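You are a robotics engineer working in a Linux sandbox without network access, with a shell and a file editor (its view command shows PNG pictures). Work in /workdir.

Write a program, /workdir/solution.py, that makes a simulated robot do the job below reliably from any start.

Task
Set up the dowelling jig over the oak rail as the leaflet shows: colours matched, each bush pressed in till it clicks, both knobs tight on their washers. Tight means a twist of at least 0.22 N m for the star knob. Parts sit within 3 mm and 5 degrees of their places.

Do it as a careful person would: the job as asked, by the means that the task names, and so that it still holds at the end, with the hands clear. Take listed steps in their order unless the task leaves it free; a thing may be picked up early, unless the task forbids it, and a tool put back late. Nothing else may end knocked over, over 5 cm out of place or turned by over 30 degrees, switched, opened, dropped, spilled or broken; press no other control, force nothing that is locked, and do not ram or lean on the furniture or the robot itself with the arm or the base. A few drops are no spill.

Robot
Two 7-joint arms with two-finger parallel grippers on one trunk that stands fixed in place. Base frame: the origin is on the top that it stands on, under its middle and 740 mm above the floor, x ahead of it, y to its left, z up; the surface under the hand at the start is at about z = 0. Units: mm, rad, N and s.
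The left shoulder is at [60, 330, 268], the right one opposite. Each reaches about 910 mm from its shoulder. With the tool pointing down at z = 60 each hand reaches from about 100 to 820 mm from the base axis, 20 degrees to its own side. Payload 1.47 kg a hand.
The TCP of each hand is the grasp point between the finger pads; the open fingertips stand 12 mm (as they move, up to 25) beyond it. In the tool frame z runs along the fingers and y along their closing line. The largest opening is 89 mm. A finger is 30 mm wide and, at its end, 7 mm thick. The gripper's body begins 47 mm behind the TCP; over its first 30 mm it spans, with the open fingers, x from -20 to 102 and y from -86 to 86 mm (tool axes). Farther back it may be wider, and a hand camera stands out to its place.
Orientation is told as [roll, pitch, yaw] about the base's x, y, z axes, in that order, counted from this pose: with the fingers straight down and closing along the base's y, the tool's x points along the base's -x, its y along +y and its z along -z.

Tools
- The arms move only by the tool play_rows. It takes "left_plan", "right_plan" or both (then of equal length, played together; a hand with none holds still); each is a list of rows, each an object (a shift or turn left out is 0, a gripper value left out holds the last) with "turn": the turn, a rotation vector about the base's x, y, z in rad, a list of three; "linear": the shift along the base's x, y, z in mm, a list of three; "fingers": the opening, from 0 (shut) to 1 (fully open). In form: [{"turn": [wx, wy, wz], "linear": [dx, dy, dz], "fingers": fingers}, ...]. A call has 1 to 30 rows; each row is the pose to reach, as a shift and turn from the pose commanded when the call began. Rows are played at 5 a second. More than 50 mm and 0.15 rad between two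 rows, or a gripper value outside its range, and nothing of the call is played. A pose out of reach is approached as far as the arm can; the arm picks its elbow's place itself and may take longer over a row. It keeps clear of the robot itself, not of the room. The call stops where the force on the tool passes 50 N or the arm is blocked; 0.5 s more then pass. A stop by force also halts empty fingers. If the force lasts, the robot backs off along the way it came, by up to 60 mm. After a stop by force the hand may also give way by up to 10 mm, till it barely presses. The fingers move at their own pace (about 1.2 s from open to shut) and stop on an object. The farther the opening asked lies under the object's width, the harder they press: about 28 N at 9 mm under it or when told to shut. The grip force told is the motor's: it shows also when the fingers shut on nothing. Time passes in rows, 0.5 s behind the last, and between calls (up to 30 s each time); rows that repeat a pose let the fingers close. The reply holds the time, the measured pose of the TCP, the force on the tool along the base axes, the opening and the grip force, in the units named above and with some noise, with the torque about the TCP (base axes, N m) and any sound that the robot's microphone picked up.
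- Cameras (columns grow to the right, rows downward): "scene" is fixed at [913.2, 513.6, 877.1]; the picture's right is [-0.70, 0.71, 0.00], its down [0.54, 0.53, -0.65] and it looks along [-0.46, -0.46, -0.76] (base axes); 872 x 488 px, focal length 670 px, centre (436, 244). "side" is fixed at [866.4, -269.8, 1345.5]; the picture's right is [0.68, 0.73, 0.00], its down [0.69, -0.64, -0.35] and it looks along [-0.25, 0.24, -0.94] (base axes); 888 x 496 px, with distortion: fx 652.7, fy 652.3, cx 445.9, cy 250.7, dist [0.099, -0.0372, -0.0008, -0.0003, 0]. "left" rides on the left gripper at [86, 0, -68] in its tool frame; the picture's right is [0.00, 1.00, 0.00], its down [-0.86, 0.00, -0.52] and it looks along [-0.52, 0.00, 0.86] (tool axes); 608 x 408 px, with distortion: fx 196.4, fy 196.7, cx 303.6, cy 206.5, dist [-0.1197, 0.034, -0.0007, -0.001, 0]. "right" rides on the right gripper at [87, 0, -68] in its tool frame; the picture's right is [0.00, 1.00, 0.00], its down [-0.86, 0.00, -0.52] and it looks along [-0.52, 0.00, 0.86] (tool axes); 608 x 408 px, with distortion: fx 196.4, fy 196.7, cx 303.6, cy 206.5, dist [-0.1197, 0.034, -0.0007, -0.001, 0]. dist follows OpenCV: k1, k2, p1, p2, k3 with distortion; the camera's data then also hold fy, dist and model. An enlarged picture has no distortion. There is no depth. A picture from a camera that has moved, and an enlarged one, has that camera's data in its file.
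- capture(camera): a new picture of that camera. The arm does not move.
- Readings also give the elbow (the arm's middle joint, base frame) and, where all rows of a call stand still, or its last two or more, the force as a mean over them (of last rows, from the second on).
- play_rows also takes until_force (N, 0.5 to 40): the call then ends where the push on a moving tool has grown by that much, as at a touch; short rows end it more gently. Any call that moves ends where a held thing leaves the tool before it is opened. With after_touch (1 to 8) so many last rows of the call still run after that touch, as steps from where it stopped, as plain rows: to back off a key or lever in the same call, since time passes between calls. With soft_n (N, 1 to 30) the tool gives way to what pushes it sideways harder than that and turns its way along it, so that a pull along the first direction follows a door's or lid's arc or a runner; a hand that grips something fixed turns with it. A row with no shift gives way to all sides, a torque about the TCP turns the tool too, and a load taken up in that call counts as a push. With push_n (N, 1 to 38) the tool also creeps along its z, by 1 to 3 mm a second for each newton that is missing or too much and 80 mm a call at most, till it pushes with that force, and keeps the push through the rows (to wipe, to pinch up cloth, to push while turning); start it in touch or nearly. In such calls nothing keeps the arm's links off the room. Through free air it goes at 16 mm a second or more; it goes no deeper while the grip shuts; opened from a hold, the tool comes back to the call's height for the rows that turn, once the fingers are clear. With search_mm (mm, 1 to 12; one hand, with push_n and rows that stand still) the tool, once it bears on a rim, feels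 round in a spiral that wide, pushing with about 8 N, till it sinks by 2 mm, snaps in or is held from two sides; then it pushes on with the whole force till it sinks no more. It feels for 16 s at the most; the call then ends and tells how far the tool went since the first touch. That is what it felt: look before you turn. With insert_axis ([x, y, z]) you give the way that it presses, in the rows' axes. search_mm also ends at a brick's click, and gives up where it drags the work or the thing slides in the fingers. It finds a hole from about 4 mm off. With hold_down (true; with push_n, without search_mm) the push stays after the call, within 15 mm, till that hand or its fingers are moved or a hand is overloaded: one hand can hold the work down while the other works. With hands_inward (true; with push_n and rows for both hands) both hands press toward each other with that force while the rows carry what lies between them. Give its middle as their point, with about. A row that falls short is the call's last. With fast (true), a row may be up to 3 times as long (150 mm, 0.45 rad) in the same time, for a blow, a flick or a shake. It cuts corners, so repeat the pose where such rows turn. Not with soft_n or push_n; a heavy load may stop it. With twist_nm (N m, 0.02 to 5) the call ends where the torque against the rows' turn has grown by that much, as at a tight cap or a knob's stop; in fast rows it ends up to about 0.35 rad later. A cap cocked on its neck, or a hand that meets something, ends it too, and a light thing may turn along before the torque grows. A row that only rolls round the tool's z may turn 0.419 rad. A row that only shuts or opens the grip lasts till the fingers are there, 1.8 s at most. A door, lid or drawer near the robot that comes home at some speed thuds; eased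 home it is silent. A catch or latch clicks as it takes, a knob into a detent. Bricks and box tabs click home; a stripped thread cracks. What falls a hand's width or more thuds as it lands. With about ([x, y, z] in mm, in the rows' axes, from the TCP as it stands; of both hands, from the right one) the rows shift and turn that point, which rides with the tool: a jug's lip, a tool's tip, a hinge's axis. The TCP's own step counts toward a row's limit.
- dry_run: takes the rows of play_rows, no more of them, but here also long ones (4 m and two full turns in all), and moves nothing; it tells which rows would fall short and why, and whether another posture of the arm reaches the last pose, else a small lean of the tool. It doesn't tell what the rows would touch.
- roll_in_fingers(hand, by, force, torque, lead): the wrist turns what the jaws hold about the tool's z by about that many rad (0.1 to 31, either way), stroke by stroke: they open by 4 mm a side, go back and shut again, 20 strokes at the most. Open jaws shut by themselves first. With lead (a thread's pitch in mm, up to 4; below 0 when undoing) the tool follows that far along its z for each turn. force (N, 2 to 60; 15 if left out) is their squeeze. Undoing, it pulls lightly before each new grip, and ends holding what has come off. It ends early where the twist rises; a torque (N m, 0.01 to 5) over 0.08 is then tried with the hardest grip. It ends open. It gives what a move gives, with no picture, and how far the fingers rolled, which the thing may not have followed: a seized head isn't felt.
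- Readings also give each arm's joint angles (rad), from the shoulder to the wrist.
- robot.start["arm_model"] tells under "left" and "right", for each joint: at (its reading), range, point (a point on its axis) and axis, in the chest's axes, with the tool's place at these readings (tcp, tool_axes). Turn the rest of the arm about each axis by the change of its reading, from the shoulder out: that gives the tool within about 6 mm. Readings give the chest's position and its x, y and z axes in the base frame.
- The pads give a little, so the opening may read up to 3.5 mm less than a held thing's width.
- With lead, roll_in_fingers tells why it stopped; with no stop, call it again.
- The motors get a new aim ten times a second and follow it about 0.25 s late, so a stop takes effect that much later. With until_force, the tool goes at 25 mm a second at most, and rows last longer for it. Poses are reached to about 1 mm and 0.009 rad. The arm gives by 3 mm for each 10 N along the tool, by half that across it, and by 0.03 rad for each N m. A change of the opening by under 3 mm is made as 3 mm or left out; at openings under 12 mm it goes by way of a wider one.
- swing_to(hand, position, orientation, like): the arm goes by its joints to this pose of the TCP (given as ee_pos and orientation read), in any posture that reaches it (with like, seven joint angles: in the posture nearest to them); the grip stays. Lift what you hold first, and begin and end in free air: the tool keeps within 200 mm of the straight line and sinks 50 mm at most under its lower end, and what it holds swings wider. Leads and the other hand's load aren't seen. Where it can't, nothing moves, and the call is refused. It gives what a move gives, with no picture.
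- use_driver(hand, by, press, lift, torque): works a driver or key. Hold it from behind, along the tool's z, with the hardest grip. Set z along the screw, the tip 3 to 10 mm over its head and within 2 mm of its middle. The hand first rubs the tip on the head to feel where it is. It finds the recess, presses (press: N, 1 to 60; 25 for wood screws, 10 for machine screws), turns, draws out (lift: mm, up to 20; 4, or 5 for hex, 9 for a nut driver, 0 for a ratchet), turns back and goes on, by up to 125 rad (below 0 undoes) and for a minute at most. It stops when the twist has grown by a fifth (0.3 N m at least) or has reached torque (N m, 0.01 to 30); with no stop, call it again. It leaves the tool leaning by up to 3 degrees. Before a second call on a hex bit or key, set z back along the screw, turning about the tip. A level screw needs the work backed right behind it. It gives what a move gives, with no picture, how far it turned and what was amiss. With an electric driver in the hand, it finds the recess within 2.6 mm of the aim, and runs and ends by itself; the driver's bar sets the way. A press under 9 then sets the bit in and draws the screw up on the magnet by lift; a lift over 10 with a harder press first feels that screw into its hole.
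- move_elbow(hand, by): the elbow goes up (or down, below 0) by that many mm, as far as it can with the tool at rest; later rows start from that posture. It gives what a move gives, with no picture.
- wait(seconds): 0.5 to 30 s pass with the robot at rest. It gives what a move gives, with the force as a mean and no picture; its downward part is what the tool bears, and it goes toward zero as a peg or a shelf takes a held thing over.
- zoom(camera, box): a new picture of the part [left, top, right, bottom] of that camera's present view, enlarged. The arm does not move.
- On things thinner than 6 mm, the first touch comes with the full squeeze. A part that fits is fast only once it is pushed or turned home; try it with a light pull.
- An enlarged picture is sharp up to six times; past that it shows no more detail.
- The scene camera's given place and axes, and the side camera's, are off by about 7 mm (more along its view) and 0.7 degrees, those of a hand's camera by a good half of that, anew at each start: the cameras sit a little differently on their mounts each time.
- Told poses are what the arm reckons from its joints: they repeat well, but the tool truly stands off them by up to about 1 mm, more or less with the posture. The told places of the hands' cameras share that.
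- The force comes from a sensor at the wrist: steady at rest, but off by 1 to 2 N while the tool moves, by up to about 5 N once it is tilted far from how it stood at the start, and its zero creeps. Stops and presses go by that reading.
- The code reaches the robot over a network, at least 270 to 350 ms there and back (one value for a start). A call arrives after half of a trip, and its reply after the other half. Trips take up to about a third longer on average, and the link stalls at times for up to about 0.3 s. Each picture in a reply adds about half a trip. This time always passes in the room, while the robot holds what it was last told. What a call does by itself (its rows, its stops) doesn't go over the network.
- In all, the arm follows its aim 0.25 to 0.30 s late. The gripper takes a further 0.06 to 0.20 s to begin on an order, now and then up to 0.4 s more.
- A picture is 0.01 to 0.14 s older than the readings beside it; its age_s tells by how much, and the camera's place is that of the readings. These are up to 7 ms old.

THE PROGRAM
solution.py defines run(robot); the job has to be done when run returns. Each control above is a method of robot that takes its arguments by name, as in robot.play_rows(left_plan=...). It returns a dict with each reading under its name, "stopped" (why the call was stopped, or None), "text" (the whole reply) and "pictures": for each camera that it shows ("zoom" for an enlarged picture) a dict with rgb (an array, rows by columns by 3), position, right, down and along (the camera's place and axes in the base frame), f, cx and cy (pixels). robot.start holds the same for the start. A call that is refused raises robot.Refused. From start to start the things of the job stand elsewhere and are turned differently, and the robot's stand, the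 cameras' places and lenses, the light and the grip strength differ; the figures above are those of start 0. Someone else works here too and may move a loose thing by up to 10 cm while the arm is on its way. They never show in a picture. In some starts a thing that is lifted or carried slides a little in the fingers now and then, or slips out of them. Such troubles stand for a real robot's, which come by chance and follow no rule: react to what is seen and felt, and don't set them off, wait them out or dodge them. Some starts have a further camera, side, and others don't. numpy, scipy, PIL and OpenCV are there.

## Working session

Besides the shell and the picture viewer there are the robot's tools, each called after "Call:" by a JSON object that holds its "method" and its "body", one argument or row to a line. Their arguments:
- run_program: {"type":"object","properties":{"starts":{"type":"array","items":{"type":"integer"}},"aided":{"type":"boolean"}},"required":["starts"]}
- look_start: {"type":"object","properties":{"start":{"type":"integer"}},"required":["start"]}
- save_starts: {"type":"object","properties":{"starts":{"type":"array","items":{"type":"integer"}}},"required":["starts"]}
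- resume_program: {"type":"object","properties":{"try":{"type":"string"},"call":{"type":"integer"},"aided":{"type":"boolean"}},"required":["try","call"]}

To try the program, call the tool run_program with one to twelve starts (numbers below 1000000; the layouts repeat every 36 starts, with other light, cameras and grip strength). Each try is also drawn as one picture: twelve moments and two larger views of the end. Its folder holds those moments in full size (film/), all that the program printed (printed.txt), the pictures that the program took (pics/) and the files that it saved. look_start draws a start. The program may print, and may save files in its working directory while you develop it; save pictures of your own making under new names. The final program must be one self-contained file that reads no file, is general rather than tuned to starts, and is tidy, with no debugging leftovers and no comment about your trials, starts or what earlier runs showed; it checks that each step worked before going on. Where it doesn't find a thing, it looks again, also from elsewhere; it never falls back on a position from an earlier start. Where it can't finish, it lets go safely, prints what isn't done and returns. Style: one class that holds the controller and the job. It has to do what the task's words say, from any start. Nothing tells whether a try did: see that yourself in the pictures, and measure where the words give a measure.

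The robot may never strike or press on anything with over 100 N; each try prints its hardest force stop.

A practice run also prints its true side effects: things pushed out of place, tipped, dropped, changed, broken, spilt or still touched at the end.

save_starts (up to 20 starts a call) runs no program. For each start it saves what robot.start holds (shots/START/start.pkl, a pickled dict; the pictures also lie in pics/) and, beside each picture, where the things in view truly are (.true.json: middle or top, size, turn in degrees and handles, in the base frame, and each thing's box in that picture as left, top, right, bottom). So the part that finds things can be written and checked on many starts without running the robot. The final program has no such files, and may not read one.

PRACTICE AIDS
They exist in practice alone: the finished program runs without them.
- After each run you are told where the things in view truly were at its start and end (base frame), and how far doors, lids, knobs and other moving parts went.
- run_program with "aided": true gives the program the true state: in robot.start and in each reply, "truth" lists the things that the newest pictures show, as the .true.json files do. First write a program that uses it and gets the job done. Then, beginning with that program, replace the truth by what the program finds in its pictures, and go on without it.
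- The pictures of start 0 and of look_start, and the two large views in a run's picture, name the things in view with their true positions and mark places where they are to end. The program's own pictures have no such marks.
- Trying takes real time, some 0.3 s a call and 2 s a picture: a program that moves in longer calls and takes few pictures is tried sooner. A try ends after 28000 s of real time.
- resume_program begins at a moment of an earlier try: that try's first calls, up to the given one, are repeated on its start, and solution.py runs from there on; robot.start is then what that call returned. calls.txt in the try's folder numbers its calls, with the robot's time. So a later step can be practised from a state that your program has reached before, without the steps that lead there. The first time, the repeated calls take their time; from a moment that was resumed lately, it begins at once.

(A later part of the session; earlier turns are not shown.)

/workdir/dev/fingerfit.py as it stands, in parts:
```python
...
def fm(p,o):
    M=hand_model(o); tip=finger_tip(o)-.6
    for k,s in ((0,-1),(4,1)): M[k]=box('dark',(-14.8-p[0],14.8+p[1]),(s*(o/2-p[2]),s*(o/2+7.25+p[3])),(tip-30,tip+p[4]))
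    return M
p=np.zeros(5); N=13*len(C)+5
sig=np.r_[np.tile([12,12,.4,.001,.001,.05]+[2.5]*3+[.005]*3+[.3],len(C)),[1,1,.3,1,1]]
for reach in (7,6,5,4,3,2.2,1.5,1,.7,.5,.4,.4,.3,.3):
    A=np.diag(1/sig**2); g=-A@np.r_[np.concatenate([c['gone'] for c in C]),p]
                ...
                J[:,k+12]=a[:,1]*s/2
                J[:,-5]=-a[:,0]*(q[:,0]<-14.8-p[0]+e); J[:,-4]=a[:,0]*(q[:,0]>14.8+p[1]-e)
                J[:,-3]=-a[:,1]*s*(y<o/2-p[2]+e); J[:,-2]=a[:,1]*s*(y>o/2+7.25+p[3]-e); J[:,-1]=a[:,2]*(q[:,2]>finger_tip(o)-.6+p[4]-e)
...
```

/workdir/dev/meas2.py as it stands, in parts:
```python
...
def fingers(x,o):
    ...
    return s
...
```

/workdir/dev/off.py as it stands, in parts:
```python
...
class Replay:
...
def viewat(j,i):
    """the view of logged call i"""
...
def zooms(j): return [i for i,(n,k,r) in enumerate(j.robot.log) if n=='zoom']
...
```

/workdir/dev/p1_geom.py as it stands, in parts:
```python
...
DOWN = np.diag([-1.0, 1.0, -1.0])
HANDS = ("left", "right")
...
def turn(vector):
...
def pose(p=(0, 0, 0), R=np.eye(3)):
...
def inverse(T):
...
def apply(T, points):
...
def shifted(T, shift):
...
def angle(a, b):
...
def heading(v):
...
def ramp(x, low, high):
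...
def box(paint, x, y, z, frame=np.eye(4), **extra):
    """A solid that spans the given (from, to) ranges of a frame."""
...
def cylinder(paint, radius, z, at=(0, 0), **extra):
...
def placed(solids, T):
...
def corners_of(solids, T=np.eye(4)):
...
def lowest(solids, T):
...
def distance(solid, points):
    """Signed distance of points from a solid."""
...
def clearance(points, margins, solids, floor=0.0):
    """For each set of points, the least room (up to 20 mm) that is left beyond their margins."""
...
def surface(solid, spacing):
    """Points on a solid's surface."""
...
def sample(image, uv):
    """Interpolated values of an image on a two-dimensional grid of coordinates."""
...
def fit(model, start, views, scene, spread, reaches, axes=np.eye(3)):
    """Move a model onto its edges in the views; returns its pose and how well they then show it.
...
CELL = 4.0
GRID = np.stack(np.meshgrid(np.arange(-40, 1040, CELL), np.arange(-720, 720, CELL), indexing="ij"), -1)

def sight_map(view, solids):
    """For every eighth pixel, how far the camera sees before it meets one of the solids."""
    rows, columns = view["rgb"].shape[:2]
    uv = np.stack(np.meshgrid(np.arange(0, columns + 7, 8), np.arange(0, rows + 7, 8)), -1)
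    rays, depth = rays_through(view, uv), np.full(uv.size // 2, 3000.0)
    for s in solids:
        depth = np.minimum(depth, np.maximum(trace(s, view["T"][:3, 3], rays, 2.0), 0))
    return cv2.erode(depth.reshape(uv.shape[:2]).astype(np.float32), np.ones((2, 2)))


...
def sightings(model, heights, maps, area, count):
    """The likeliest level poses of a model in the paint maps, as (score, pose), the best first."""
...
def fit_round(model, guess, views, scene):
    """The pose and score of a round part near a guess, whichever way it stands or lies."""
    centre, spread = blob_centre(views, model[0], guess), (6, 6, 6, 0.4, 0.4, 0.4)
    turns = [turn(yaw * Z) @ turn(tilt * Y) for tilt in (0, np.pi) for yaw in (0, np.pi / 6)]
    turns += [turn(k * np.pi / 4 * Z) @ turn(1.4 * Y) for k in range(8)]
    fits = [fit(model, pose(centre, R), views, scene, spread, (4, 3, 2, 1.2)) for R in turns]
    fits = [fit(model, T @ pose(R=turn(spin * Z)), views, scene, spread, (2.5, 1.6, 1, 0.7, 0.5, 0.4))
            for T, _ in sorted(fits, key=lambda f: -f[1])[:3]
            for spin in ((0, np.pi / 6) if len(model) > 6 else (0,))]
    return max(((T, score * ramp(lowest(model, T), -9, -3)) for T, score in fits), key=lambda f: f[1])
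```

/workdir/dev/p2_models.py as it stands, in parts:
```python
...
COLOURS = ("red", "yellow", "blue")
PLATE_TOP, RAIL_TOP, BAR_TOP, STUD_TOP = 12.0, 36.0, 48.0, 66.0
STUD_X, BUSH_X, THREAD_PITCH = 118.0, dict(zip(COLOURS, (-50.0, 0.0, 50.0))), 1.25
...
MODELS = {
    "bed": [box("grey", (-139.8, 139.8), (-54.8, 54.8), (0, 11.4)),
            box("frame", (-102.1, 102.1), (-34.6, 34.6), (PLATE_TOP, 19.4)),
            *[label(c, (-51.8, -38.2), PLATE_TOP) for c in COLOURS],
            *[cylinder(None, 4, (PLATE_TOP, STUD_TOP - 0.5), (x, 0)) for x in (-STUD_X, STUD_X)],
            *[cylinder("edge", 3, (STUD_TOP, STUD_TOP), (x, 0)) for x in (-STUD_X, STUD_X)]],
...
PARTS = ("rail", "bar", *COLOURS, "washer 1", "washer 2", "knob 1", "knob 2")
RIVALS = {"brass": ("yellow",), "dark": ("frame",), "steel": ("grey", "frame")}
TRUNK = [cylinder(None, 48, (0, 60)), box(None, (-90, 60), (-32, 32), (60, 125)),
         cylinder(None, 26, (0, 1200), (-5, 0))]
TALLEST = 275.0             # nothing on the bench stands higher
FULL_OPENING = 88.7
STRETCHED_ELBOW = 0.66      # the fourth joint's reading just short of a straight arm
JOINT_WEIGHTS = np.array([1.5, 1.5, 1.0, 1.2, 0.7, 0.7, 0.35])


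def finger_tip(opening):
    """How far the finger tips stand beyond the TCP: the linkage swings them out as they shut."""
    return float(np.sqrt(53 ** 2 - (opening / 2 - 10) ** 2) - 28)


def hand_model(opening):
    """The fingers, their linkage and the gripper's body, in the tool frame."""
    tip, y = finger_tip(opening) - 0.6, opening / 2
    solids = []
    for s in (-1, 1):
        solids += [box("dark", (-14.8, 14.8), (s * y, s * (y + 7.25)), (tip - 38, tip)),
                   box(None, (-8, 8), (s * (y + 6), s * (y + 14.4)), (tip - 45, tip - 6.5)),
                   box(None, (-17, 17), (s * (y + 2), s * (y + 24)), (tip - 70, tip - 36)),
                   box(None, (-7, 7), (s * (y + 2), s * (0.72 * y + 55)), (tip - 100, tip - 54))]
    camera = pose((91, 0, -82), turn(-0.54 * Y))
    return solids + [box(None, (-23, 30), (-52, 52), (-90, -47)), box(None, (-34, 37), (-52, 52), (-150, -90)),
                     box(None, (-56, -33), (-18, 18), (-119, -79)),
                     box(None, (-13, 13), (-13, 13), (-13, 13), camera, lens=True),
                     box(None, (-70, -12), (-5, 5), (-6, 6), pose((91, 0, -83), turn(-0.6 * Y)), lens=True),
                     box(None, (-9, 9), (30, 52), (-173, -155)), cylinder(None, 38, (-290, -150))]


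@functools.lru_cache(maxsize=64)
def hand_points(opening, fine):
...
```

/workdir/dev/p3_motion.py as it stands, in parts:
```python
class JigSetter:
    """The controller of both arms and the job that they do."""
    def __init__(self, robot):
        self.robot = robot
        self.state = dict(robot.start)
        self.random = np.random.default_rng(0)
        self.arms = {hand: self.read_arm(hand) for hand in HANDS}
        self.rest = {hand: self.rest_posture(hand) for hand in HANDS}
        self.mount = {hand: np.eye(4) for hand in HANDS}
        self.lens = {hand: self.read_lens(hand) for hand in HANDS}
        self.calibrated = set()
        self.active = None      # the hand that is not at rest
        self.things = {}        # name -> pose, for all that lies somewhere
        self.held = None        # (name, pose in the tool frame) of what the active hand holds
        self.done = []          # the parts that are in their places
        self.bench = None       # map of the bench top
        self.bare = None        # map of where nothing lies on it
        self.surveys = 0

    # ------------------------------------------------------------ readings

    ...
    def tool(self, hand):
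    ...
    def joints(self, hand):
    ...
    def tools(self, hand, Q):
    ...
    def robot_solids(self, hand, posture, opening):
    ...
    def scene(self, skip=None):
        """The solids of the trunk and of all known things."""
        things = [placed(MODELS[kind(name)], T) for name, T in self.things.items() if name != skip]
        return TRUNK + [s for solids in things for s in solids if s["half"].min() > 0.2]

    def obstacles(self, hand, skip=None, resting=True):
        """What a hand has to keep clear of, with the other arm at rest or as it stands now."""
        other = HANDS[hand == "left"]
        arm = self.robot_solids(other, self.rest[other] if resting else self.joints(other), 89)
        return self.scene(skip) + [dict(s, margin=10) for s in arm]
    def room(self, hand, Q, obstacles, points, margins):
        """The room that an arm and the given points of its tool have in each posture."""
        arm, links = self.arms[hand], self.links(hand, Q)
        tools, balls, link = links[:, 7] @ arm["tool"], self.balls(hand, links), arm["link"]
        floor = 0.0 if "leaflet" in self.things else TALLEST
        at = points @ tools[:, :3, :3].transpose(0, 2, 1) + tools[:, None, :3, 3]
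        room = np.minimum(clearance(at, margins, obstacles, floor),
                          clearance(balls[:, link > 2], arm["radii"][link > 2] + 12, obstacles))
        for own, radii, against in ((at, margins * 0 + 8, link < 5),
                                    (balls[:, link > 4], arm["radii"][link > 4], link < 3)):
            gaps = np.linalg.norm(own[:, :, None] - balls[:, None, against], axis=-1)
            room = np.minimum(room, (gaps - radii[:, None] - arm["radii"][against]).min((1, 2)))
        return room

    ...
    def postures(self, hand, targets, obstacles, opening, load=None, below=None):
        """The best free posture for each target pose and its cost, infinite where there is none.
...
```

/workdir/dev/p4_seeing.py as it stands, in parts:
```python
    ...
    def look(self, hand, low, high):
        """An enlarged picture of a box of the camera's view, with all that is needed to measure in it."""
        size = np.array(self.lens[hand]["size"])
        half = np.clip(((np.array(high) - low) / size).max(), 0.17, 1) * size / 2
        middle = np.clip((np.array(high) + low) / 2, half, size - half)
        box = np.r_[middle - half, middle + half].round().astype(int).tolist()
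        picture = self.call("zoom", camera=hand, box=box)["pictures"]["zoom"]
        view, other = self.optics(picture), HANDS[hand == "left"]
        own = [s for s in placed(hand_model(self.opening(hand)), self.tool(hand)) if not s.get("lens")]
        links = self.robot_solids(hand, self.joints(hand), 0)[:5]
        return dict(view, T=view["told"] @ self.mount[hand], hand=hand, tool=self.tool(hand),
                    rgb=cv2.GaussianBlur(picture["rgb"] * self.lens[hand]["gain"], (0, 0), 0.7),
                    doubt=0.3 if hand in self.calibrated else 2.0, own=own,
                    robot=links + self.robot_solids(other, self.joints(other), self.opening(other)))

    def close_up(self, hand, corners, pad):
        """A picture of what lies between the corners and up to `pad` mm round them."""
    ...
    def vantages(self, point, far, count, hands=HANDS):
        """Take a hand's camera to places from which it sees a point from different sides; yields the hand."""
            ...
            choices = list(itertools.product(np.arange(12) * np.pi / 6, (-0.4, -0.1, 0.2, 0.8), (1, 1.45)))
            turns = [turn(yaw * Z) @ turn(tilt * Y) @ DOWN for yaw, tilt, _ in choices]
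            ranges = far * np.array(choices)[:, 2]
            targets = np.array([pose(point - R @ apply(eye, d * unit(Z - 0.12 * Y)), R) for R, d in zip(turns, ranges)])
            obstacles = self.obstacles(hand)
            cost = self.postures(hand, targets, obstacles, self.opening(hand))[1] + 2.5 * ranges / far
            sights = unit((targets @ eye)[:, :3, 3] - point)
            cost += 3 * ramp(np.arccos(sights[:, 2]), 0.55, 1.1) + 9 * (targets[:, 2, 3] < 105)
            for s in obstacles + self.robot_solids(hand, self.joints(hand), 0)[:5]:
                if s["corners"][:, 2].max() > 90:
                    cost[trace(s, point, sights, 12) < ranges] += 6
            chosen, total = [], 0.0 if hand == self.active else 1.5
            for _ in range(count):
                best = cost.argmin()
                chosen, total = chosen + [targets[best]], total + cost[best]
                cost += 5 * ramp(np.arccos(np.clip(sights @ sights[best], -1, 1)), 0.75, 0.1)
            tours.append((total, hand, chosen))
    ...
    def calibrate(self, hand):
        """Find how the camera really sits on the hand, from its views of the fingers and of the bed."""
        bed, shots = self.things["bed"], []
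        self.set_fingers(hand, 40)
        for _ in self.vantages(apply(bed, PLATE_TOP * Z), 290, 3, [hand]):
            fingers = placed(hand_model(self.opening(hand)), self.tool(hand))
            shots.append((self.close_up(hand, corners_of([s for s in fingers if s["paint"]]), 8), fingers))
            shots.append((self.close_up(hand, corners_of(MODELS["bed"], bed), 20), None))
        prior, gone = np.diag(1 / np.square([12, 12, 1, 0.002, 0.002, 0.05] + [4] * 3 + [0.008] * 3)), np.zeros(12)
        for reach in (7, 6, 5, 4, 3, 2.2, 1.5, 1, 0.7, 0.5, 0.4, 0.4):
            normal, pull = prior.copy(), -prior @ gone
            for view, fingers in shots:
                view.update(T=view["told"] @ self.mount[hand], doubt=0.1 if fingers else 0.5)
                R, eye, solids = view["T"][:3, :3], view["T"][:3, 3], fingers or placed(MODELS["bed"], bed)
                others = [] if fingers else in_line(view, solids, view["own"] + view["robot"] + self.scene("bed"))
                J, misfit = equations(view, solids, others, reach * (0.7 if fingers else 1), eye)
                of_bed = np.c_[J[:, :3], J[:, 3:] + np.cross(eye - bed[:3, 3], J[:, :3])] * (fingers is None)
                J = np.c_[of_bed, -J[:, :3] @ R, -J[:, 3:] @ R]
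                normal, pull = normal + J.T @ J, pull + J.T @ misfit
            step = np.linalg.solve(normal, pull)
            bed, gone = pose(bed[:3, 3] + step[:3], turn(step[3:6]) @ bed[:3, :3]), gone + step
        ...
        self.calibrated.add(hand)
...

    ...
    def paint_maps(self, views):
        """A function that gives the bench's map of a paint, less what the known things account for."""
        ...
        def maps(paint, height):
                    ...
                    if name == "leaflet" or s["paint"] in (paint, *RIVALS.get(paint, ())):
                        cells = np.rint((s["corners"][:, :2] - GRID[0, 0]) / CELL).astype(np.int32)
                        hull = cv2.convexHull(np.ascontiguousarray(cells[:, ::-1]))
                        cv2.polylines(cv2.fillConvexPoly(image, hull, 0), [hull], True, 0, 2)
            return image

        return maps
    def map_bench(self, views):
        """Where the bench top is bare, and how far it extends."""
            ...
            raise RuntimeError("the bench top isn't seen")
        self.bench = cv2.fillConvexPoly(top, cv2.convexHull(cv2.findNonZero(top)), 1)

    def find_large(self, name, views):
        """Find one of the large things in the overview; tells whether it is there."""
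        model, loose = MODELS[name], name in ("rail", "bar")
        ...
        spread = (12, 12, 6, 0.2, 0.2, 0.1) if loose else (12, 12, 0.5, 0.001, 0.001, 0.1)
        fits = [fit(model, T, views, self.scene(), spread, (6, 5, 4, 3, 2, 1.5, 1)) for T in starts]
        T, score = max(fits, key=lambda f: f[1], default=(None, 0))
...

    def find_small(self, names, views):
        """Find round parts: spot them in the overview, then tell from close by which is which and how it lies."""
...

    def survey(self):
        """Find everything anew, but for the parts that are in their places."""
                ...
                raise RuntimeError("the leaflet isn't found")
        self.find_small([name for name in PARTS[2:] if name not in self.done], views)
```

View /workdir/m.png

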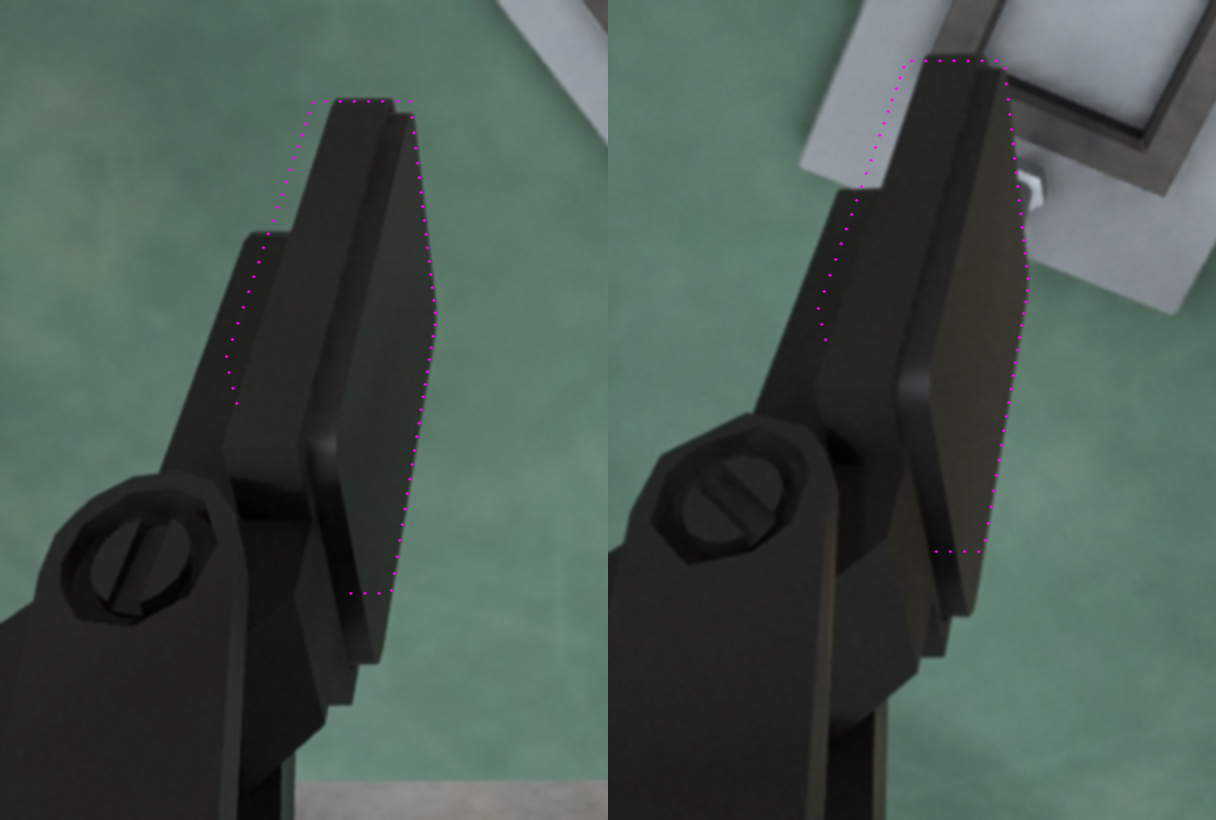

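```bash
cd /workdir; python3 - <<'E'
p='dev/fingerfit.py'; s=open(p).read()
s=s.replace("M=hand_model(o); tip","M=hand_model(o)[:8]; tip")
s=s.replace("(tip-30,tip+p[4]))\n","(tip-38,tip+p[4])); M[k+1]=box('dark',(-8-p[5],8),(s*(o/2+6),s*(o/2+14.4+p[6])),(tip-45,tip-6.5+p[7]))\n")
s=s.replace("p=np.zeros(5); N=13*len(C)+5","p=np.zeros(8); N=13*len(C)+8").replace("[1,1,.3,1,1]","[1,.3,.3,1,1,1,1,1]").replace("s[-5:]","s[-8:]").replace("[-5:])","[-8:])")
a=s.index("                J[:,-5]="); b=s.index("            else: J")
s=s[:a]+'''                tip=finger_tip(o)-.6; on=lambda v,t: np.abs(v-t)<e
                J[:,-8]=-a[:,0]*on(q[:,0],-14.8-p[0]); J[:,-7]=a[:,0]*on(q[:,0],14.8+p[1]); J[:,-6]=-a[:,1]*s*on(y,o/2-p[2]); J[:,-5]=a[:,1]*s*on(y,o/2+7.25+p[3]); J[:,-4]=a[:,2]*on(q[:,2],tip+p[4])
                J[:,-3]=-a[:,0]*on(q[:,0],-8-p[5]); J[:,-2]=a[:,1]*s*on(y,o/2+14.4+p[6]); J[:,-1]=a[:,2]*on(q[:,2],tip-6.5+p[7])
                if reach>1: J[:,-8:]=0
'''+s[b:]
s=s.replace(".4,.4,.3,.3)",".4,.4,.3,.3,.3,.3)")
open(p,'w').write(s)
E
python3 dev/fingerfit.py
```

```text
shape [ 0.42 -0.12 -0.24  0.36  0.12  0.   -0.31 -0.86] [0.28 0.21 0.07 0.09 0.24 1.   0.08 0.26]
0 right [ 1.47 -0.39  0.28] [ 0.45  0.42 -2.62] [ 5.43 -0.54  1.45] -0.20 [40.9 40.9 40.9] [0.14 0.18 0.29 0.24 0.19 0.25]
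0 left [ 0.39 -0.61 -0.03] [ 0.11  3.75 -1.33] [-3.64 -2.17  3.89] -0.01 [40. 40. 40.] [0.16 0.16 0.15 0.19 0.2  0.17]
7 right [-0.4   0.35 -0.09] [ 2.07  1.96 -4.7 ] [-0.18  1.88  0.1 ] 0.18 [39.6 39.6 39.6] [0.12 0.19 0.31 0.17 0.16 0.22]
7 left [ 0.22  0.94 -0.  ] [-3.97  0.63  0.84] [-4.09  2.19 -2.54] 0.03 [39.9 39.9 39.9] [0.23 0.13 0.24 0.23 0.05 0.22]
8 right [ 0.34  0.49 -0.39] [-0.79  2.68 -5.39] [-3.17 -7.99 -1.81] 0.10 [40. 40. 40.] [0.12 0.25 0.19 0.17 0.21 0.21]
8 left [ 0.19 -0.52 -0.16] [ 0.8  -1.96  1.57] [7.17 0.69 7.9 ] 0.31 [39.6 39.6 39.6] [0.17 0.13 0.18 0.24 0.07 0.26]
4 right [-0.17  0.58 -0.05] [-2.52 -5.04  7.05] [11.72 -1.84  4.22] -0.06 [40.1 40.1 40.1] [0.05 0.14 0.15 0.17 0.12 0.22]
4 left [ 0.1  -0.28  0.24] [-1.95  5.43  0.68] [ 9.09 -3.24 -8.94] -0.23 [40.5 40.5 40.5] [0.2  0.17 0.32 0.16 0.07 0.17]
23 right [ 0.11  0.92 -0.47] [-2.35 -4.79 -5.28] [3.42 1.18 1.39] 0.06 [40.8 40.8 40.8] [0.07 0.21 0.19 0.22 0.3  0.21]
23 left [ 0.86 -0.01  0.  ] [-0.82  0.74 -2.09] [-10.12   1.33  -0.01] -0.05 [40. 40. 40.] [0.13 0.14 0.14 0.2  0.31 0.19]
```

View /workdir/m.png

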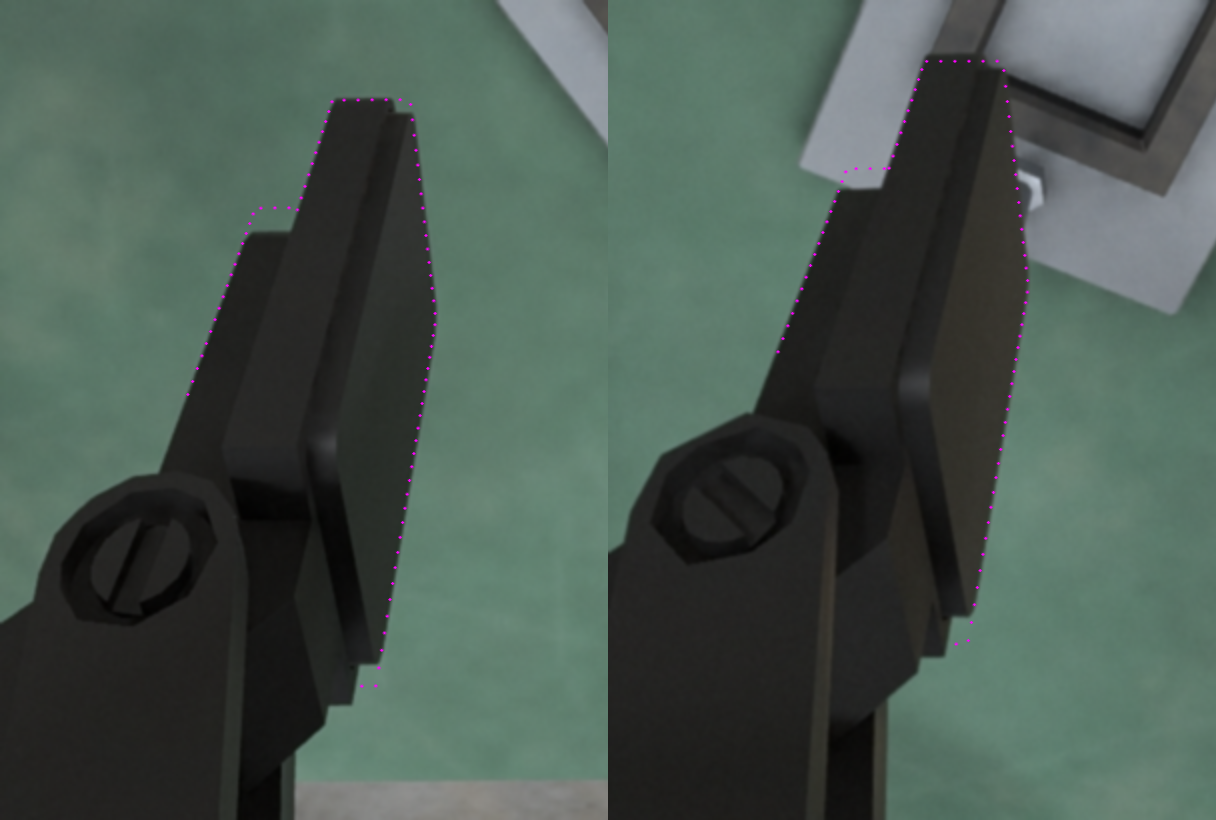

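```bash
cd /workdir; python3 - <<'E'
p='dev/fingerfit.py'; s=open(p).read()
s=s.replace("(tip-38,tip+p[4])","(tip-35.3-p[5],tip+p[4])").replace("(-8-p[5],8)","(-8,8)").replace("tip-6.5+p[7]","tip-10.3+p[7]").replace("J[:,-3]=-a[:,0]*on(q[:,0],-8-p[5])","J[:,-3]=-a[:,2]*on(q[:,2],tip-35.3-p[5])")
open(p,'w').write(s)
E
python3 dev/fingerfit.py
```

```text
shape [ 0.65 -0.15 -0.29  0.38  0.45  0.6  -0.3  -0.23] [0.34 0.23 0.08 0.11 0.35 0.25 0.08 0.23]
0 right [ 1.48 -0.39  0.22] [ 0.4   0.24 -2.44] [ 5.09 -0.43  0.88] -0.18 [40.9 40.9 40.9] [0.13 0.17 0.26 0.24 0.2  0.25]
0 left [ 0.38 -0.6   0.05] [ 0.1   3.78 -1.48] [-3.73 -2.13  3.84] 0.03 [40. 40. 40.] [0.17 0.16 0.16 0.2  0.19 0.17]
7 right [-0.41  0.34 -0.18] [ 2.04  1.75 -4.52] [-0.55  2.02 -0.4 ] 0.18 [39.6 39.6 39.6] [0.12 0.19 0.28 0.16 0.16 0.23]
7 left [ 0.24  0.93 -0.11] [-3.95  0.45  1.04] [-4.4   2.05 -2.23] 0.02 [39.9 39.9 39.9] [0.22 0.13 0.23 0.23 0.05 0.22]
8 right [ 0.36  0.48 -0.35] [-0.86  2.49 -5.54] [-3.82 -7.73 -2.3 ] 0.17 [40. 40. 40.] [0.12 0.25 0.2  0.17 0.2  0.22]
8 left [ 0.19 -0.53 -0.2 ] [ 0.75 -2.11  1.66] [6.77 0.87 7.38] 0.32 [39.6 39.6 39.6] [0.17 0.14 0.18 0.24 0.08 0.26]
4 right [-0.17  0.58 -0.09] [-2.53 -5.15  7.11] [11.42 -1.82  4.23] -0.05 [40.1 40.1 40.1] [0.06 0.14 0.15 0.17 0.12 0.22]
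4 left [ 0.11 -0.29  0.12] [-1.92  5.2   0.88] [ 8.59 -3.38 -8.46] -0.21 [40.5 40.5 40.5] [0.2  0.17 0.29 0.16 0.07 0.17]
23 right [ 0.08  0.88 -0.19] [-2.32 -3.88 -5.85] [5.72 1.1  1.25] -0.11 [40.8 40.8 40.8] [0.11 0.23 0.21 0.22 0.32 0.2 ]
23 left [ 0.86 -0.01 -0.05] [-0.8   0.51 -2.01] [-10.77   1.28   0.01] -0.03 [40. 40. 40.] [0.13 0.14 0.14 0.2  0.25 0.2 ]
```

```bash
cd /workdir; python3 - <<'E'
p='/workdir/dev/p2_models.py'; s=open(p).read()
a=s.index("def finger_tip"); b=s.index("    camera = pose((91")
s=s[:a]+'''def finger_tip(opening):
    """How far the finger tips stand beyond the TCP: the linkage swings them out as they shut."""
    return float(np.sqrt(53 ** 2 - (opening / 2 - 10) ** 2) - 28.4)


def hand_model(opening):
    """The fingers, their linkage and the gripper's body, in the tool frame."""
    tip, y = finger_tip(opening), opening / 2
    solids = []
    for s in (-1, 1):
        solids += [box("dark", (-15, 15), (s * (y + 0.3), s * (y + 7.6)), (tip - 36.3, tip)),
                   box("dark", (-7.7, 7.7), (s * (y + 6), s * (y + 14.1)), (tip - 45, tip - 10.9)),
                   box(None, (-17, 17), (s * (y + 2), s * (y + 24)), (tip - 70, tip - 36)),
                   box(None, (-7, 7), (s * (y + 2), s * (0.72 * y + 55)), (tip - 100, tip - 54))]
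'''+s[b:]
a=s.index("@functools.lru_cache(maxsize=64)")
s=s[:a]+'''@functools.cache
def hand_points(opening, fine):
    """Points on the hand and the room that each needs: little at work, more on the way."""
    points, margins = [], []
    for s in hand_model(opening)[:-1 if fine else None]:
        points.append(surface(s, (5.2 if s["paint"] else 22) if fine else 40))
        margins.append(np.full(len(points[-1]), (1.3 if s["paint"] else 6) if fine else 20))
    return np.vstack(points), np.concatenate(margins)


def kind(name):
    return name.split()[0]


def is_round(name):
    return bool(MODELS[kind(name)][0]["round"])


def spun(T, count):
    """A pose, turned about its own z in so many equal steps."""
    return np.array([T @ pose(R=turn(2 * np.pi * k / count * Z)) for k in range(count)])


def home(name):
    """Where a part belongs, in the bed's frame."""
    if name in COLOURS:
        return pose((BUSH_X[name], 0, BAR_TOP + 6))
    stud = STUD_X if name.endswith("1") else -STUD_X
    return pose({"rail": (0, 0, RAIL_TOP - 12), "bar": (0, 0, BAR_TOP - 6), "washer": (stud, 0, BAR_TOP + 3),
                 "knob": (stud, 0, BAR_TOP + 6 + 22.2)}[kind(name)])


@functools.cache
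def grips(part):
    """The ways to take a part: (cost, lean, width, holds), with the holds as (cost, tool pose on the part)."""
    _, half_width, half_height = MODELS[part][0]["half"]
    if is_round(part):
        sides = [(0, 36.9, 0), (np.pi / 6, 41, 0.8)] if part == "knob" else [(0, 2 * half_width, 0)]
        leans, offsets, patch_x = np.arange(-165, 181, 15), (0, -6, 6, -10, 10), [0]
    else:
        sides = [(0, 2 * half_width, 0), (np.pi, 2 * half_width, 0)]
        leans, offsets, patch_x = np.arange(-45, 46, 15), (0, -20, 20), np.arange(-60, 61, 2)
    patch = np.array(list(itertools.product(patch_x, [0], np.linspace(-half_height, half_height, 25))))
    found = []
    for (spin, width, extra), lean in itertools.product(sides, np.radians(leans)):
        R, tip, holds = turn(spin * Z) @ turn(lean * Y) @ DOWN, finger_tip(width), []
        for offset, beyond in itertools.product(offsets, (10, 7, 5.5, 4.2, 3, 1.6, 0, -2, -4, -6, -9)):
            aside = R[:, 0] if is_round(part) else X
            grip = pose(offset * aside - (tip - beyond) * R[:, 2], R)
            x, _, z = apply(inverse(grip), patch).T
            covered = ((np.abs(x) < 14) & (z < tip - 0.5)).sum() / (25 if is_round(part) else 25 * 14)
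            centred = offset == 0 or lean != 0 or not is_round(part)
            if centred and covered > (0.55 if is_round(part) else 0.22):
                holds.append((2 * (1 - min(covered, 1)) + 0.03 * abs(offset) + 0.01 * abs(beyond - 7), grip))
        found.append((extra + 0.3 * min(abs(lean), np.pi - abs(lean)), abs(lean), width,
                      sorted(holds, key=lambda hold: hold[0])))
    return sorted(found, key=lambda family: family[0])
'''
s=s.replace("FULL_OPENING = 88.7\n","FULL_OPENING = 88.7\nHOVER = 70.0                # the hand comes to a part, and leaves it, straight from so far above\n")
s=s.replace('RIVALS =','''SYMMETRY = {"rail": 2, "bar": 1, "knob": 6}
LEAN_AT_HOME = {"rail": 0.8, "bar": 0.8, "washer": 0.55, "knob": 0.01, **dict.fromkeys(COLOURS, 1.06)}
RIVALS =''')
open(p,'w').write(s)

p='/workdir/dev/p1_geom.py'; s=open(p).read()
s=s.replace('''    return max(((T, score * ramp(lowest(model, T), -9, -3)) for T, score in fits), key=lambda f: f[1])
''','''    sunk = [min([T[2, 3]] + [distance(s, T[:3, 3]) for s in scene if not s["round"]]) for T, _ in fits]
    return max(((T, score * ramp(lowest(model, T), -9, -3) * ramp(height, -2, 1))
                for (T, score), height in zip(fits, sunk)), key=lambda f: f[1])
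''')
s=s.replace('''def sight_map(view, solids):''','''def blank(image, solid, grow):
    """Clear the cells of a map that lie under a solid or within `grow` mm of it."""
    cells = np.rint((solid["corners"][:, :2] - GRID[0, 0]) / CELL).astype(np.int32)
    hull = cv2.convexHull(np.ascontiguousarray(cells[:, ::-1]))
    cv2.polylines(cv2.fillConvexPoly(image, hull, 0), [hull], True, 0, max(1, int(2 * grow / CELL)))


def sight_map(view, solids):''')
open(p,'w').write(s)

p='/workdir/dev/p3_motion.py'; s=open(p).read()
s=s.replace('''        for own, radii, against in ((at''','''        room = np.minimum(room, np.minimum(tools[:, 0, 3] - 30, 600 - tools[:, 2, 3]))
        for own, radii, against in ((at''')
s=s.replace('''        return TRUNK + [s for solids in things for s in solids if s["half"].min() > 0.2]
''','''        return TRUNK + [s for solids in things for s in solids if s["half"].min() > 0.2]

    def columns(self):
        """The solids of the arms' fixed bases."""
        return [cylinder(None, 64, (0, 300), self.arms[hand]["points"][0][:2]) for hand in HANDS]
''')
s=s.replace("        self.surveys = 0\n","        self.surveys = 0\n        self.sounds = []\n")
open(p,'w').write(s)

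p='/workdir/dev/p4_seeing.py'; s=open(p).read()
s=s.replace('''        links = self.robot_solids(hand, self.joints(hand), 0)[:5]
''','').replace("robot=links + self.robot_solids","robot=self.columns() + self.robot_solids")
s=s.replace("for s in obstacles + self.robot_solids(hand, self.joints(hand), 0)[:5]:","for s in obstacles + self.columns():")
s=s.replace('''            fingers = placed(hand_model(self.opening(hand)), self.tool(hand))
''','''            fingers = placed(hand_model(self.opening(hand))[:8], self.tool(hand))
''')
s=s.replace("[12, 12, 1, 0.002, 0.002, 0.05] + [4] * 3 + [0.008] * 3","[12, 12, 0.4, 0.001, 0.001, 0.05] + [3.5] * 3 + [0.006] * 3").replace("doubt=0.1 if fingers else 0.5","doubt=0.2 if fingers else 0.6")
a=s.index("                        cells = np.rint"); b=s.index("            return image\n")
s=s[:a]+'''                        blank(image, s, 4 + 0.4 * abs(s["corners"][:, 2].max() - height) * (name != "leaflet"))
'''+s[b:]
s=s.replace('''cv2.findNonZero(top)), 1)
''','''cv2.findNonZero(top)), 1)
        for s in TRUNK + self.columns():
            blank(self.bench, s, 16)
''')
a=s.index("    def find_small"); b=s.index("    def survey")
s=s[:a]+'''    def find_round(self, spots):
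        """Look at (kinds, point) spots from close by, and tell which part is there and how it lies."""
        found = []
        while spots:
            near = [np.linalg.norm(p - spots[0][1]) < 150 for _, p in spots]
            group, spots = [s for s, n in zip(spots, near) if n], [s for s, n in zip(spots, near) if not n]
            shots = [[self.close_up(hand, p[None], 38) for _, p in group]
                     for hand in self.vantages(np.mean([p for _, p in group], 0), 260, 2)]
            for (kinds, p), pair in zip(group, zip(*shots)):
                fits = [(*fit_round(MODELS[k], p, pair, self.scene()), k) for k in kinds]
                found.append(max(fits, key=lambda f: f[1]))
        for T, score, k in sorted(found, key=lambda f: -f[1]):
            free = [name for name in PARTS if kind(name) == k and name not in self.things]
            taken = [self.things[name][:3, 3] for name in self.things if is_round(name)]
            if free and score > 0.45 and all(np.linalg.norm(p - T[:3, 3]) > 9 for p in taken):
                self.things[free[0]] = T

    def spot_round(self, views, extra):
        """Where the overview shows something like the round parts that are still missing."""
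        missing, spots = [kind(name) for name in PARTS if name not in self.things], []
        for kinds in (["red"], ["blue"], ["yellow", "washer"], ["knob"]):
            wanted = sum(k in kinds for k in missing)
            if wanted:
                seen = sightings(MODELS[kinds[-1]], (4, 16, 28), self.paint_maps(views), self.bench, wanted + extra)
                spots += [(kinds, T[:3, 3]) for _, T in seen]
        return spots

'''+s[b:]
s=s.replace('''        self.find_small([name for name in PARTS[2:] if name not in self.done], views)
''','''        self.find_round(self.spot_round(views, 0))
        self.find_round(self.spot_round(views, 2) + [([kind(name)], T[:3, 3]) for name, T in before.items()
                                                     if is_round(name) and name not in self.things])

    def examine(self, name):
        """Measure a part anew from two sides, near where it should be; forget it if it isn't there."""
        guess, model = self.things[name], MODELS[kind(name)]
        if is_round(name):
            views = [self.close_up(hand, guess[None, :3, 3], 42) for hand in self.vantages(guess[:3, 3], 220, 2)]
            T, score = fit_round(model, guess[:3, 3], views, self.scene(name))
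        else:
            views = [self.close_up(hand, corners_of(model, guess), 25) for hand in self.vantages(guess[:3, 3], 270, 2)]
            T, score = fit(model, guess, views, self.scene(name), (8, 8, 5, 0.15, 0.15, 0.1), WIDE)
        self.things[name] = T
        if score < 0.45:
            raise RuntimeError(f"the {name} isn't where it was")

    def glance(self, hand, name, spread):
        """Measure a thing in one picture from where the hand is; returns its pose and how well it shows."""
        T, model = self.things[name], MODELS[kind(name)]
        view = self.close_up(hand, corners_of(model, T), 14)
        load = placed(MODELS[kind(self.held[0])], self.tool(hand) @ self.held[1]) if self.held else []
        return fit(model, T, [view], self.scene(name) + load, spread, NARROW)

    def measure_held(self, hand):
        """Find how the part really sits between the fingers."""
        (name, expected), tool = self.held, self.tool(hand)
        model = MODELS[kind(name)]
        view = self.close_up(hand, corners_of(model, tool @ expected), 12)
        spread = (5, 0.25, 5, 0.03, 0.2, 0.03)
        T, score = fit(model, tool @ expected, [view], self.scene(), spread, NARROW, tool[:3, :3])
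        if score < 0.7:
            starts = [tool @ pose(shift) @ pose(expected[:3, 3], turn(lean * Y) @ expected[:3, :3])
                      for shift in (-7 * X, 7 * X, 6 * Z) for lean in ((-0.4, 0, 0.4) if is_round(name) else (0,))]
            fits = [fit(model, start, [view], self.scene(), spread, WIDE, tool[:3, :3]) for start in starts]
            T, score = max(fits + [(T, score + 0.03)], key=lambda f: f[1])
        if score < 0.35:
            raise RuntimeError(f"the {name} isn't seen in the fingers")
        self.held = name, inverse(tool) @ T
''')
s=s.replace("(6, 5, 4, 3, 2, 1.5, 1)) for T in starts]","WIDE[:-2]) for T in starts]")
open(p,'w').write(s)
p='/workdir/dev/p2_models.py'; s=open(p).read()
s=s.replace("JOINT_WEIGHTS =","WIDE = (6, 5, 4, 3, 2, 1.5, 1, 0.6, 0.4)    # how far a fit reaches for edges, round by round\nNARROW = (3, 2.2, 1.5, 1, 0.6, 0.4, 0.3)\nJOINT_WEIGHTS =")
open(p,'w').write(s)
E
cat > dev/p5_planning.py <<'E'

    # ------------------------------------------------------------ planning

    def homes(self, name, bed=None):
        """The poses in which a part is let go over its place."""
        T = (self.things["bed"] if bed is None else bed) @ shifted(home(name), LET_GO[kind(name)] * Z)
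        return spun(T, 24 if is_round(name) else SYMMETRY[name])

    def resting_places(self, name, tilt):
        """Poses in which a part can be put down on the bare bench, standing (tilt 0) or lying."""
        free, model = self.bare * self.bench, MODELS[kind(name)]
        for s in self.scene(name):
            blank(free, s, 2)
        room = CELL * cv2.distanceTransform(np.pad(free, 1), cv2.DIST_L2, 5)[1:-1, 1:-1]
        awkward = [np.abs(np.linalg.norm(GRID - self.arms[hand]["points"][0][:2], axis=-1) - 470) / 150
                   for hand in HANDS]
        tight = np.where(room > 40, 3 * ramp(room, 130, 40), np.inf)
        spots = []
        for cost in (np.maximum(*awkward), *awkward) * 3:
            cell = np.unravel_index(np.argmin(cost + tight), cost.shape)
            if np.isfinite(tight[cell]):
                spots.append(GRID[cell])
                tight[np.linalg.norm(GRID - GRID[cell], axis=-1) < 70] = np.inf
        spins = (0, np.pi, -np.pi / 6, 5 * np.pi / 6)[:(4 if kind(name) == "knob" else 2) if tilt else 1]
        poses = []
        for yaw, spin in itertools.product(np.arange(12) * np.pi / 6, spins):
            T = pose(R=turn(yaw * Z) @ turn(tilt * Y) @ turn(spin * Z))
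            for spot in spots:
                place = shifted(T, (*spot, -lowest(model, T)))
                ends = apply(place, np.linspace(-1, 1, 9)[:, None] * model[0]["half"][0] * X)
                if sample(room, (ends[None, :, 1::-1] - GRID[0, 0, ::-1]) / CELL).min() > 32:
                    poses.append(place)
        return np.array(poses).reshape(-1, 4, 4)

    def hand_cost(self, name, tools, openings, give=0.0):
        """How tight and how tilted the hand is at each pose; infinite where it can't come straight down to it."""
        tilt = np.arccos(np.clip(-tools[:, 2, 2], -1, 1))
        room, scene = np.where(tilt < STEEPEST + 0.1 * give, 20.0, -99), self.scene(name)
        for opening, lift in [(o, 0) for o in openings] + [(max(openings), 12), (max(openings), 30)]:
            points, margins = hand_points(round(opening), True)
            for chunk in np.array_split(np.flatnonzero(room >= -give), len(tools) // 40 + 1):
                if len(chunk):
                    at = points @ tools[chunk, :3, :3].transpose(0, 2, 1) + tools[chunk, None, :3, 3] + lift * Z
                    room[chunk] = np.minimum(room[chunk], clearance(at, margins, scene))
        return np.where(room >= -give, 1.2 * tilt ** 2 + 0.6 * ramp(room, 5, -2), np.inf)

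    def arm_cost(self, hand, name, tools, cost, opening, load=None):
        """Add the cost of an arm's posture over each tool pose; returns the postures and the sums."""
        Q, total = np.zeros((len(tools), 7)), np.full(len(tools), np.inf)
        near = np.linalg.norm(tools[:, :3, 3] - self.arms[hand]["points"][0], axis=1) < 950
        index = np.flatnonzero(np.isfinite(cost) & near)
        if len(index):
            hovers = np.array([shifted(tool, HOVER * Z) for tool in tools[index]])
            Q[index], extra = self.postures(hand, hovers, self.obstacles(hand, name), opening, load, tools[index])
            total[index] = cost[index] + extra
        return Q, total

    def transfers(self, name, start, goals, final):
        """Ways to carry a part from a pose to one of the goals in one grip, the best first."""
        part, options, found = kind(name), [], 0
        if not is_round(name) or part == "knob":
            starts = spun(start, SYMMETRY[part])
        else:
            starts = spun(start @ pose(R=turn(heading(start[2, :2]) * Z)), 24)
        if part == "washer":
            starts = np.vstack([starts, starts @ pose(R=turn(np.pi * X))])
        for cost, lean, width, holds in grips(part):
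            if found == 4 or (final and lean > LEAN_AT_HOME[part]):
                continue
            failures = 0
            for (hold_cost, grip), gap in itertools.product(holds, (13, 7)):
                picks, places = starts @ grip, goals @ grip
                if failures == 2 or max(picks[:, 2, 2].min(), places[:, 2, 2].min()) > -np.cos(STEEPEST):
                    break
                at_pick = self.hand_cost(name, picks, (width, width + gap))
                if not np.isfinite(at_pick).any():
                    continue
                at_place = self.hand_cost(name, places, (width, width + 7))
                if not np.isfinite(at_place).any():
                    continue
                count, load = len(options), (name, inverse(grip))
                for hand in HANDS:
                    Q, taking = self.arm_cost(hand, name, picks, at_pick, width + gap, load)
                    i = taking.argmin()
                    if np.isfinite(taking[i]) and (not final or self.can_finish(hand, name)):
                        putting = self.arm_cost(hand, name, places, at_place, width, load)[1]
                        total = cost + hold_cost + 0.5 * (gap < 10) + taking[i] + putting + 0.4 * (hand != self.active)
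                        options += [dict(cost=total[k], hand=hand, part=starts[i], grip=grip, posture=Q[i], width=width,
                                         gap=gap, goal=goals[k], final=final) for k in np.flatnonzero(np.isfinite(total))]
                if len(options) > count:
                    found += 1
                    break
                failures += 1
        return sorted(options, key=lambda option: option["cost"])

    def next_move(self, name, start, stops):
        """The first move that takes a part home by way of so many stops on the bench, or None."""
        if stops == 0:
            return next(iter(self.transfers(name, start, self.homes(name), True)), None)
        for tilt in (0, np.pi / 2) if is_round(name) and (stops > 1 or name in COLOURS) else (0,):
            goals, tried = self.resting_places(name, tilt), []
            for option in self.transfers(name, start, goals, False) if len(goals) else []:
                spot = option["goal"][:2, 3]
                if sum(np.linalg.norm(spot - other) < 1 for other in tried) < 1 + bool(tilt) and len(tried) < 8:
                    tried.append(spot)
                    if self.next_move(name, option["goal"], stops - 1):
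                        return option
        return None

    def plan(self, name):
        for stops in range(3 if is_round(name) else 2):
            move = self.next_move(name, self.things[name], stops)
            if move:
                return move
        raise RuntimeError(f"no grip on the {name} is found")

    def can_finish(self, hand, name):
        return True
E
python3 - <<'E'
p='/workdir/dev/p2_models.py'; s=open(p).read()
s=s.replace("RIVALS =",'''LET_GO = {"rail": 0.0, "bar": 0.0, "washer": 2.0, "knob": 0.0, **dict.fromkeys(COLOURS, 2.0)}
STEEPEST = 1.1              # the tool's greatest tilt
RIVALS =''')
open(p,'w').write(s)
E
cat > /tmp/b.py <<'E'
exec(open('/workdir/dev/off.py').read())
for st in (0,7,8):
    d=f'runs/008_start{st}'; j=JigSetter(Replay(d)); V=[viewat(j,i) for i in zooms(j)[:20]]; things,j.mount=pickle.load(open(d+'/found.pkl','rb')); j.map_bench(V); j.things=things; del V
    for name in PARTS:
        t=time.time()
        try:
            m=j.plan(name); tp=m['part']@m['grip']; tq=m['goal']@m['grip']
            print(st,name,'tilt %.0f'%np.degrees(angle(things[name][:3,2],Z)),m['hand'],'final' if m['final'] else m['goal'][:3,3],'%.1f'%m['cost'],inverse(m['grip'])[:3,3],m['gap'],'tilts %.0f %.0f'%tuple(np.degrees(np.arcsin(-T[2,0]*-1)) for T in (tp,tq)),'%.1fs'%(time.time()-t))
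        except RuntimeError as e: print(st,name,e,'%.1fs'%(time.time()-t))
        j.things[name]=things['bed']@home(name)
E
python3 /tmp/b.py
```

```text
0 rail tilt 4 right final 4.7 [-0.   0.  29.1] 13 tilts 30 30 1.6s
0 bar tilt 24 right final 4.3 [ 0.    0.   23.65] 13 tilts 11 15 1.3s
0 red tilt 3 right final 2.8 [ 0.    0.   21.53] 13 tilts -3 -0 1.8s
0 yellow tilt 2 right final 2.6 [ 0.    0.   19.03] 13 tilts -2 -0 1.7s
0 blue tilt 4 left final 2.7 [ 0.    0.   21.53] 13 tilts -3 0 1.8s
0 washer 1 tilt 1 right final 2.2 [ 0.    0.   21.52] 13 tilts 1 -0 5.0s
0 washer 2 tilt 0 left final 2.1 [ 0.    0.   21.52] 13 tilts 0 0 4.9s
0 knob 1 tilt 0 left final 1.6 [ 0.    0.   16.92] 13 tilts -0 0 0.4s
0 knob 2 tilt 2 left final 1.4 [ 0.    0.   16.92] 13 tilts -2 0 0.4s
7 rail tilt 14 right final 5.7 [-0.   0.  29.1] 13 tilts 28 30 1.3s
7 bar tilt 3 right final 5.6 [-0.    0.   27.65] 13 tilts 30 30 1.5s
7 red tilt 97 right [ 60. 156.  17.] 5.7 [-0.    0.   22.93] 13 tilts -37 60 5.9s
7 yellow tilt 1 right final 2.3 [ 0.    0.   19.03] 13 tilts 0 0 2.5s
7 blue tilt 5 left final 2.7 [ 0.    0.   22.93] 13 tilts 2 -0 1.5s
7 washer 1 no grip on the washer 1 is found 11.0s
7 washer 2 tilt 2 right final 2.2 [ 0.    0.   21.52] 13 tilts -2 -0 3.9s
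7 knob 1 tilt 2 left final 1.5 [ 0.    0.   16.92] 13 tilts -1 -0 0.4s
7 knob 2 tilt 2 right final 1.5 [ 0.    0.   16.92] 13 tilts -2 -0 0.3s
8 rail tilt 1 right final 2.9 [ 0.   0.  20.1] 13 tilts -0 0 0.6s
8 bar tilt 0 right final 2.5 [ 0.    0.   19.45] 13 tilts 0 0 0.5s
8 red tilt 1 right final 2.3 [ 0.    0.   20.33] 13 tilts -1 0 1.2s
8 yellow tilt 90 right [ 340. -508.   17.] 4.5 [-10.     0.    21.53] 13 tilts 60 -30 4.9s
8 blue tilt 68 right final 4.6 [10.    0.   20.33] 13 tilts 8 -60 1.8s
8 washer 1 tilt 3 right final 2.0 [ 0.    0.   21.52] 13 tilts 2 0 3.2s
8 washer 2 tilt 3 right final 2.4 [ 0.    0.   21.52] 13 tilts -0 0 2.6s
8 knob 1 no grip on the knob 1 is found 1.1s
8 knob 2 tilt 1 right final 1.5 [ 0.    0.   16.92] 13 tilts 1 0 0.2s
```

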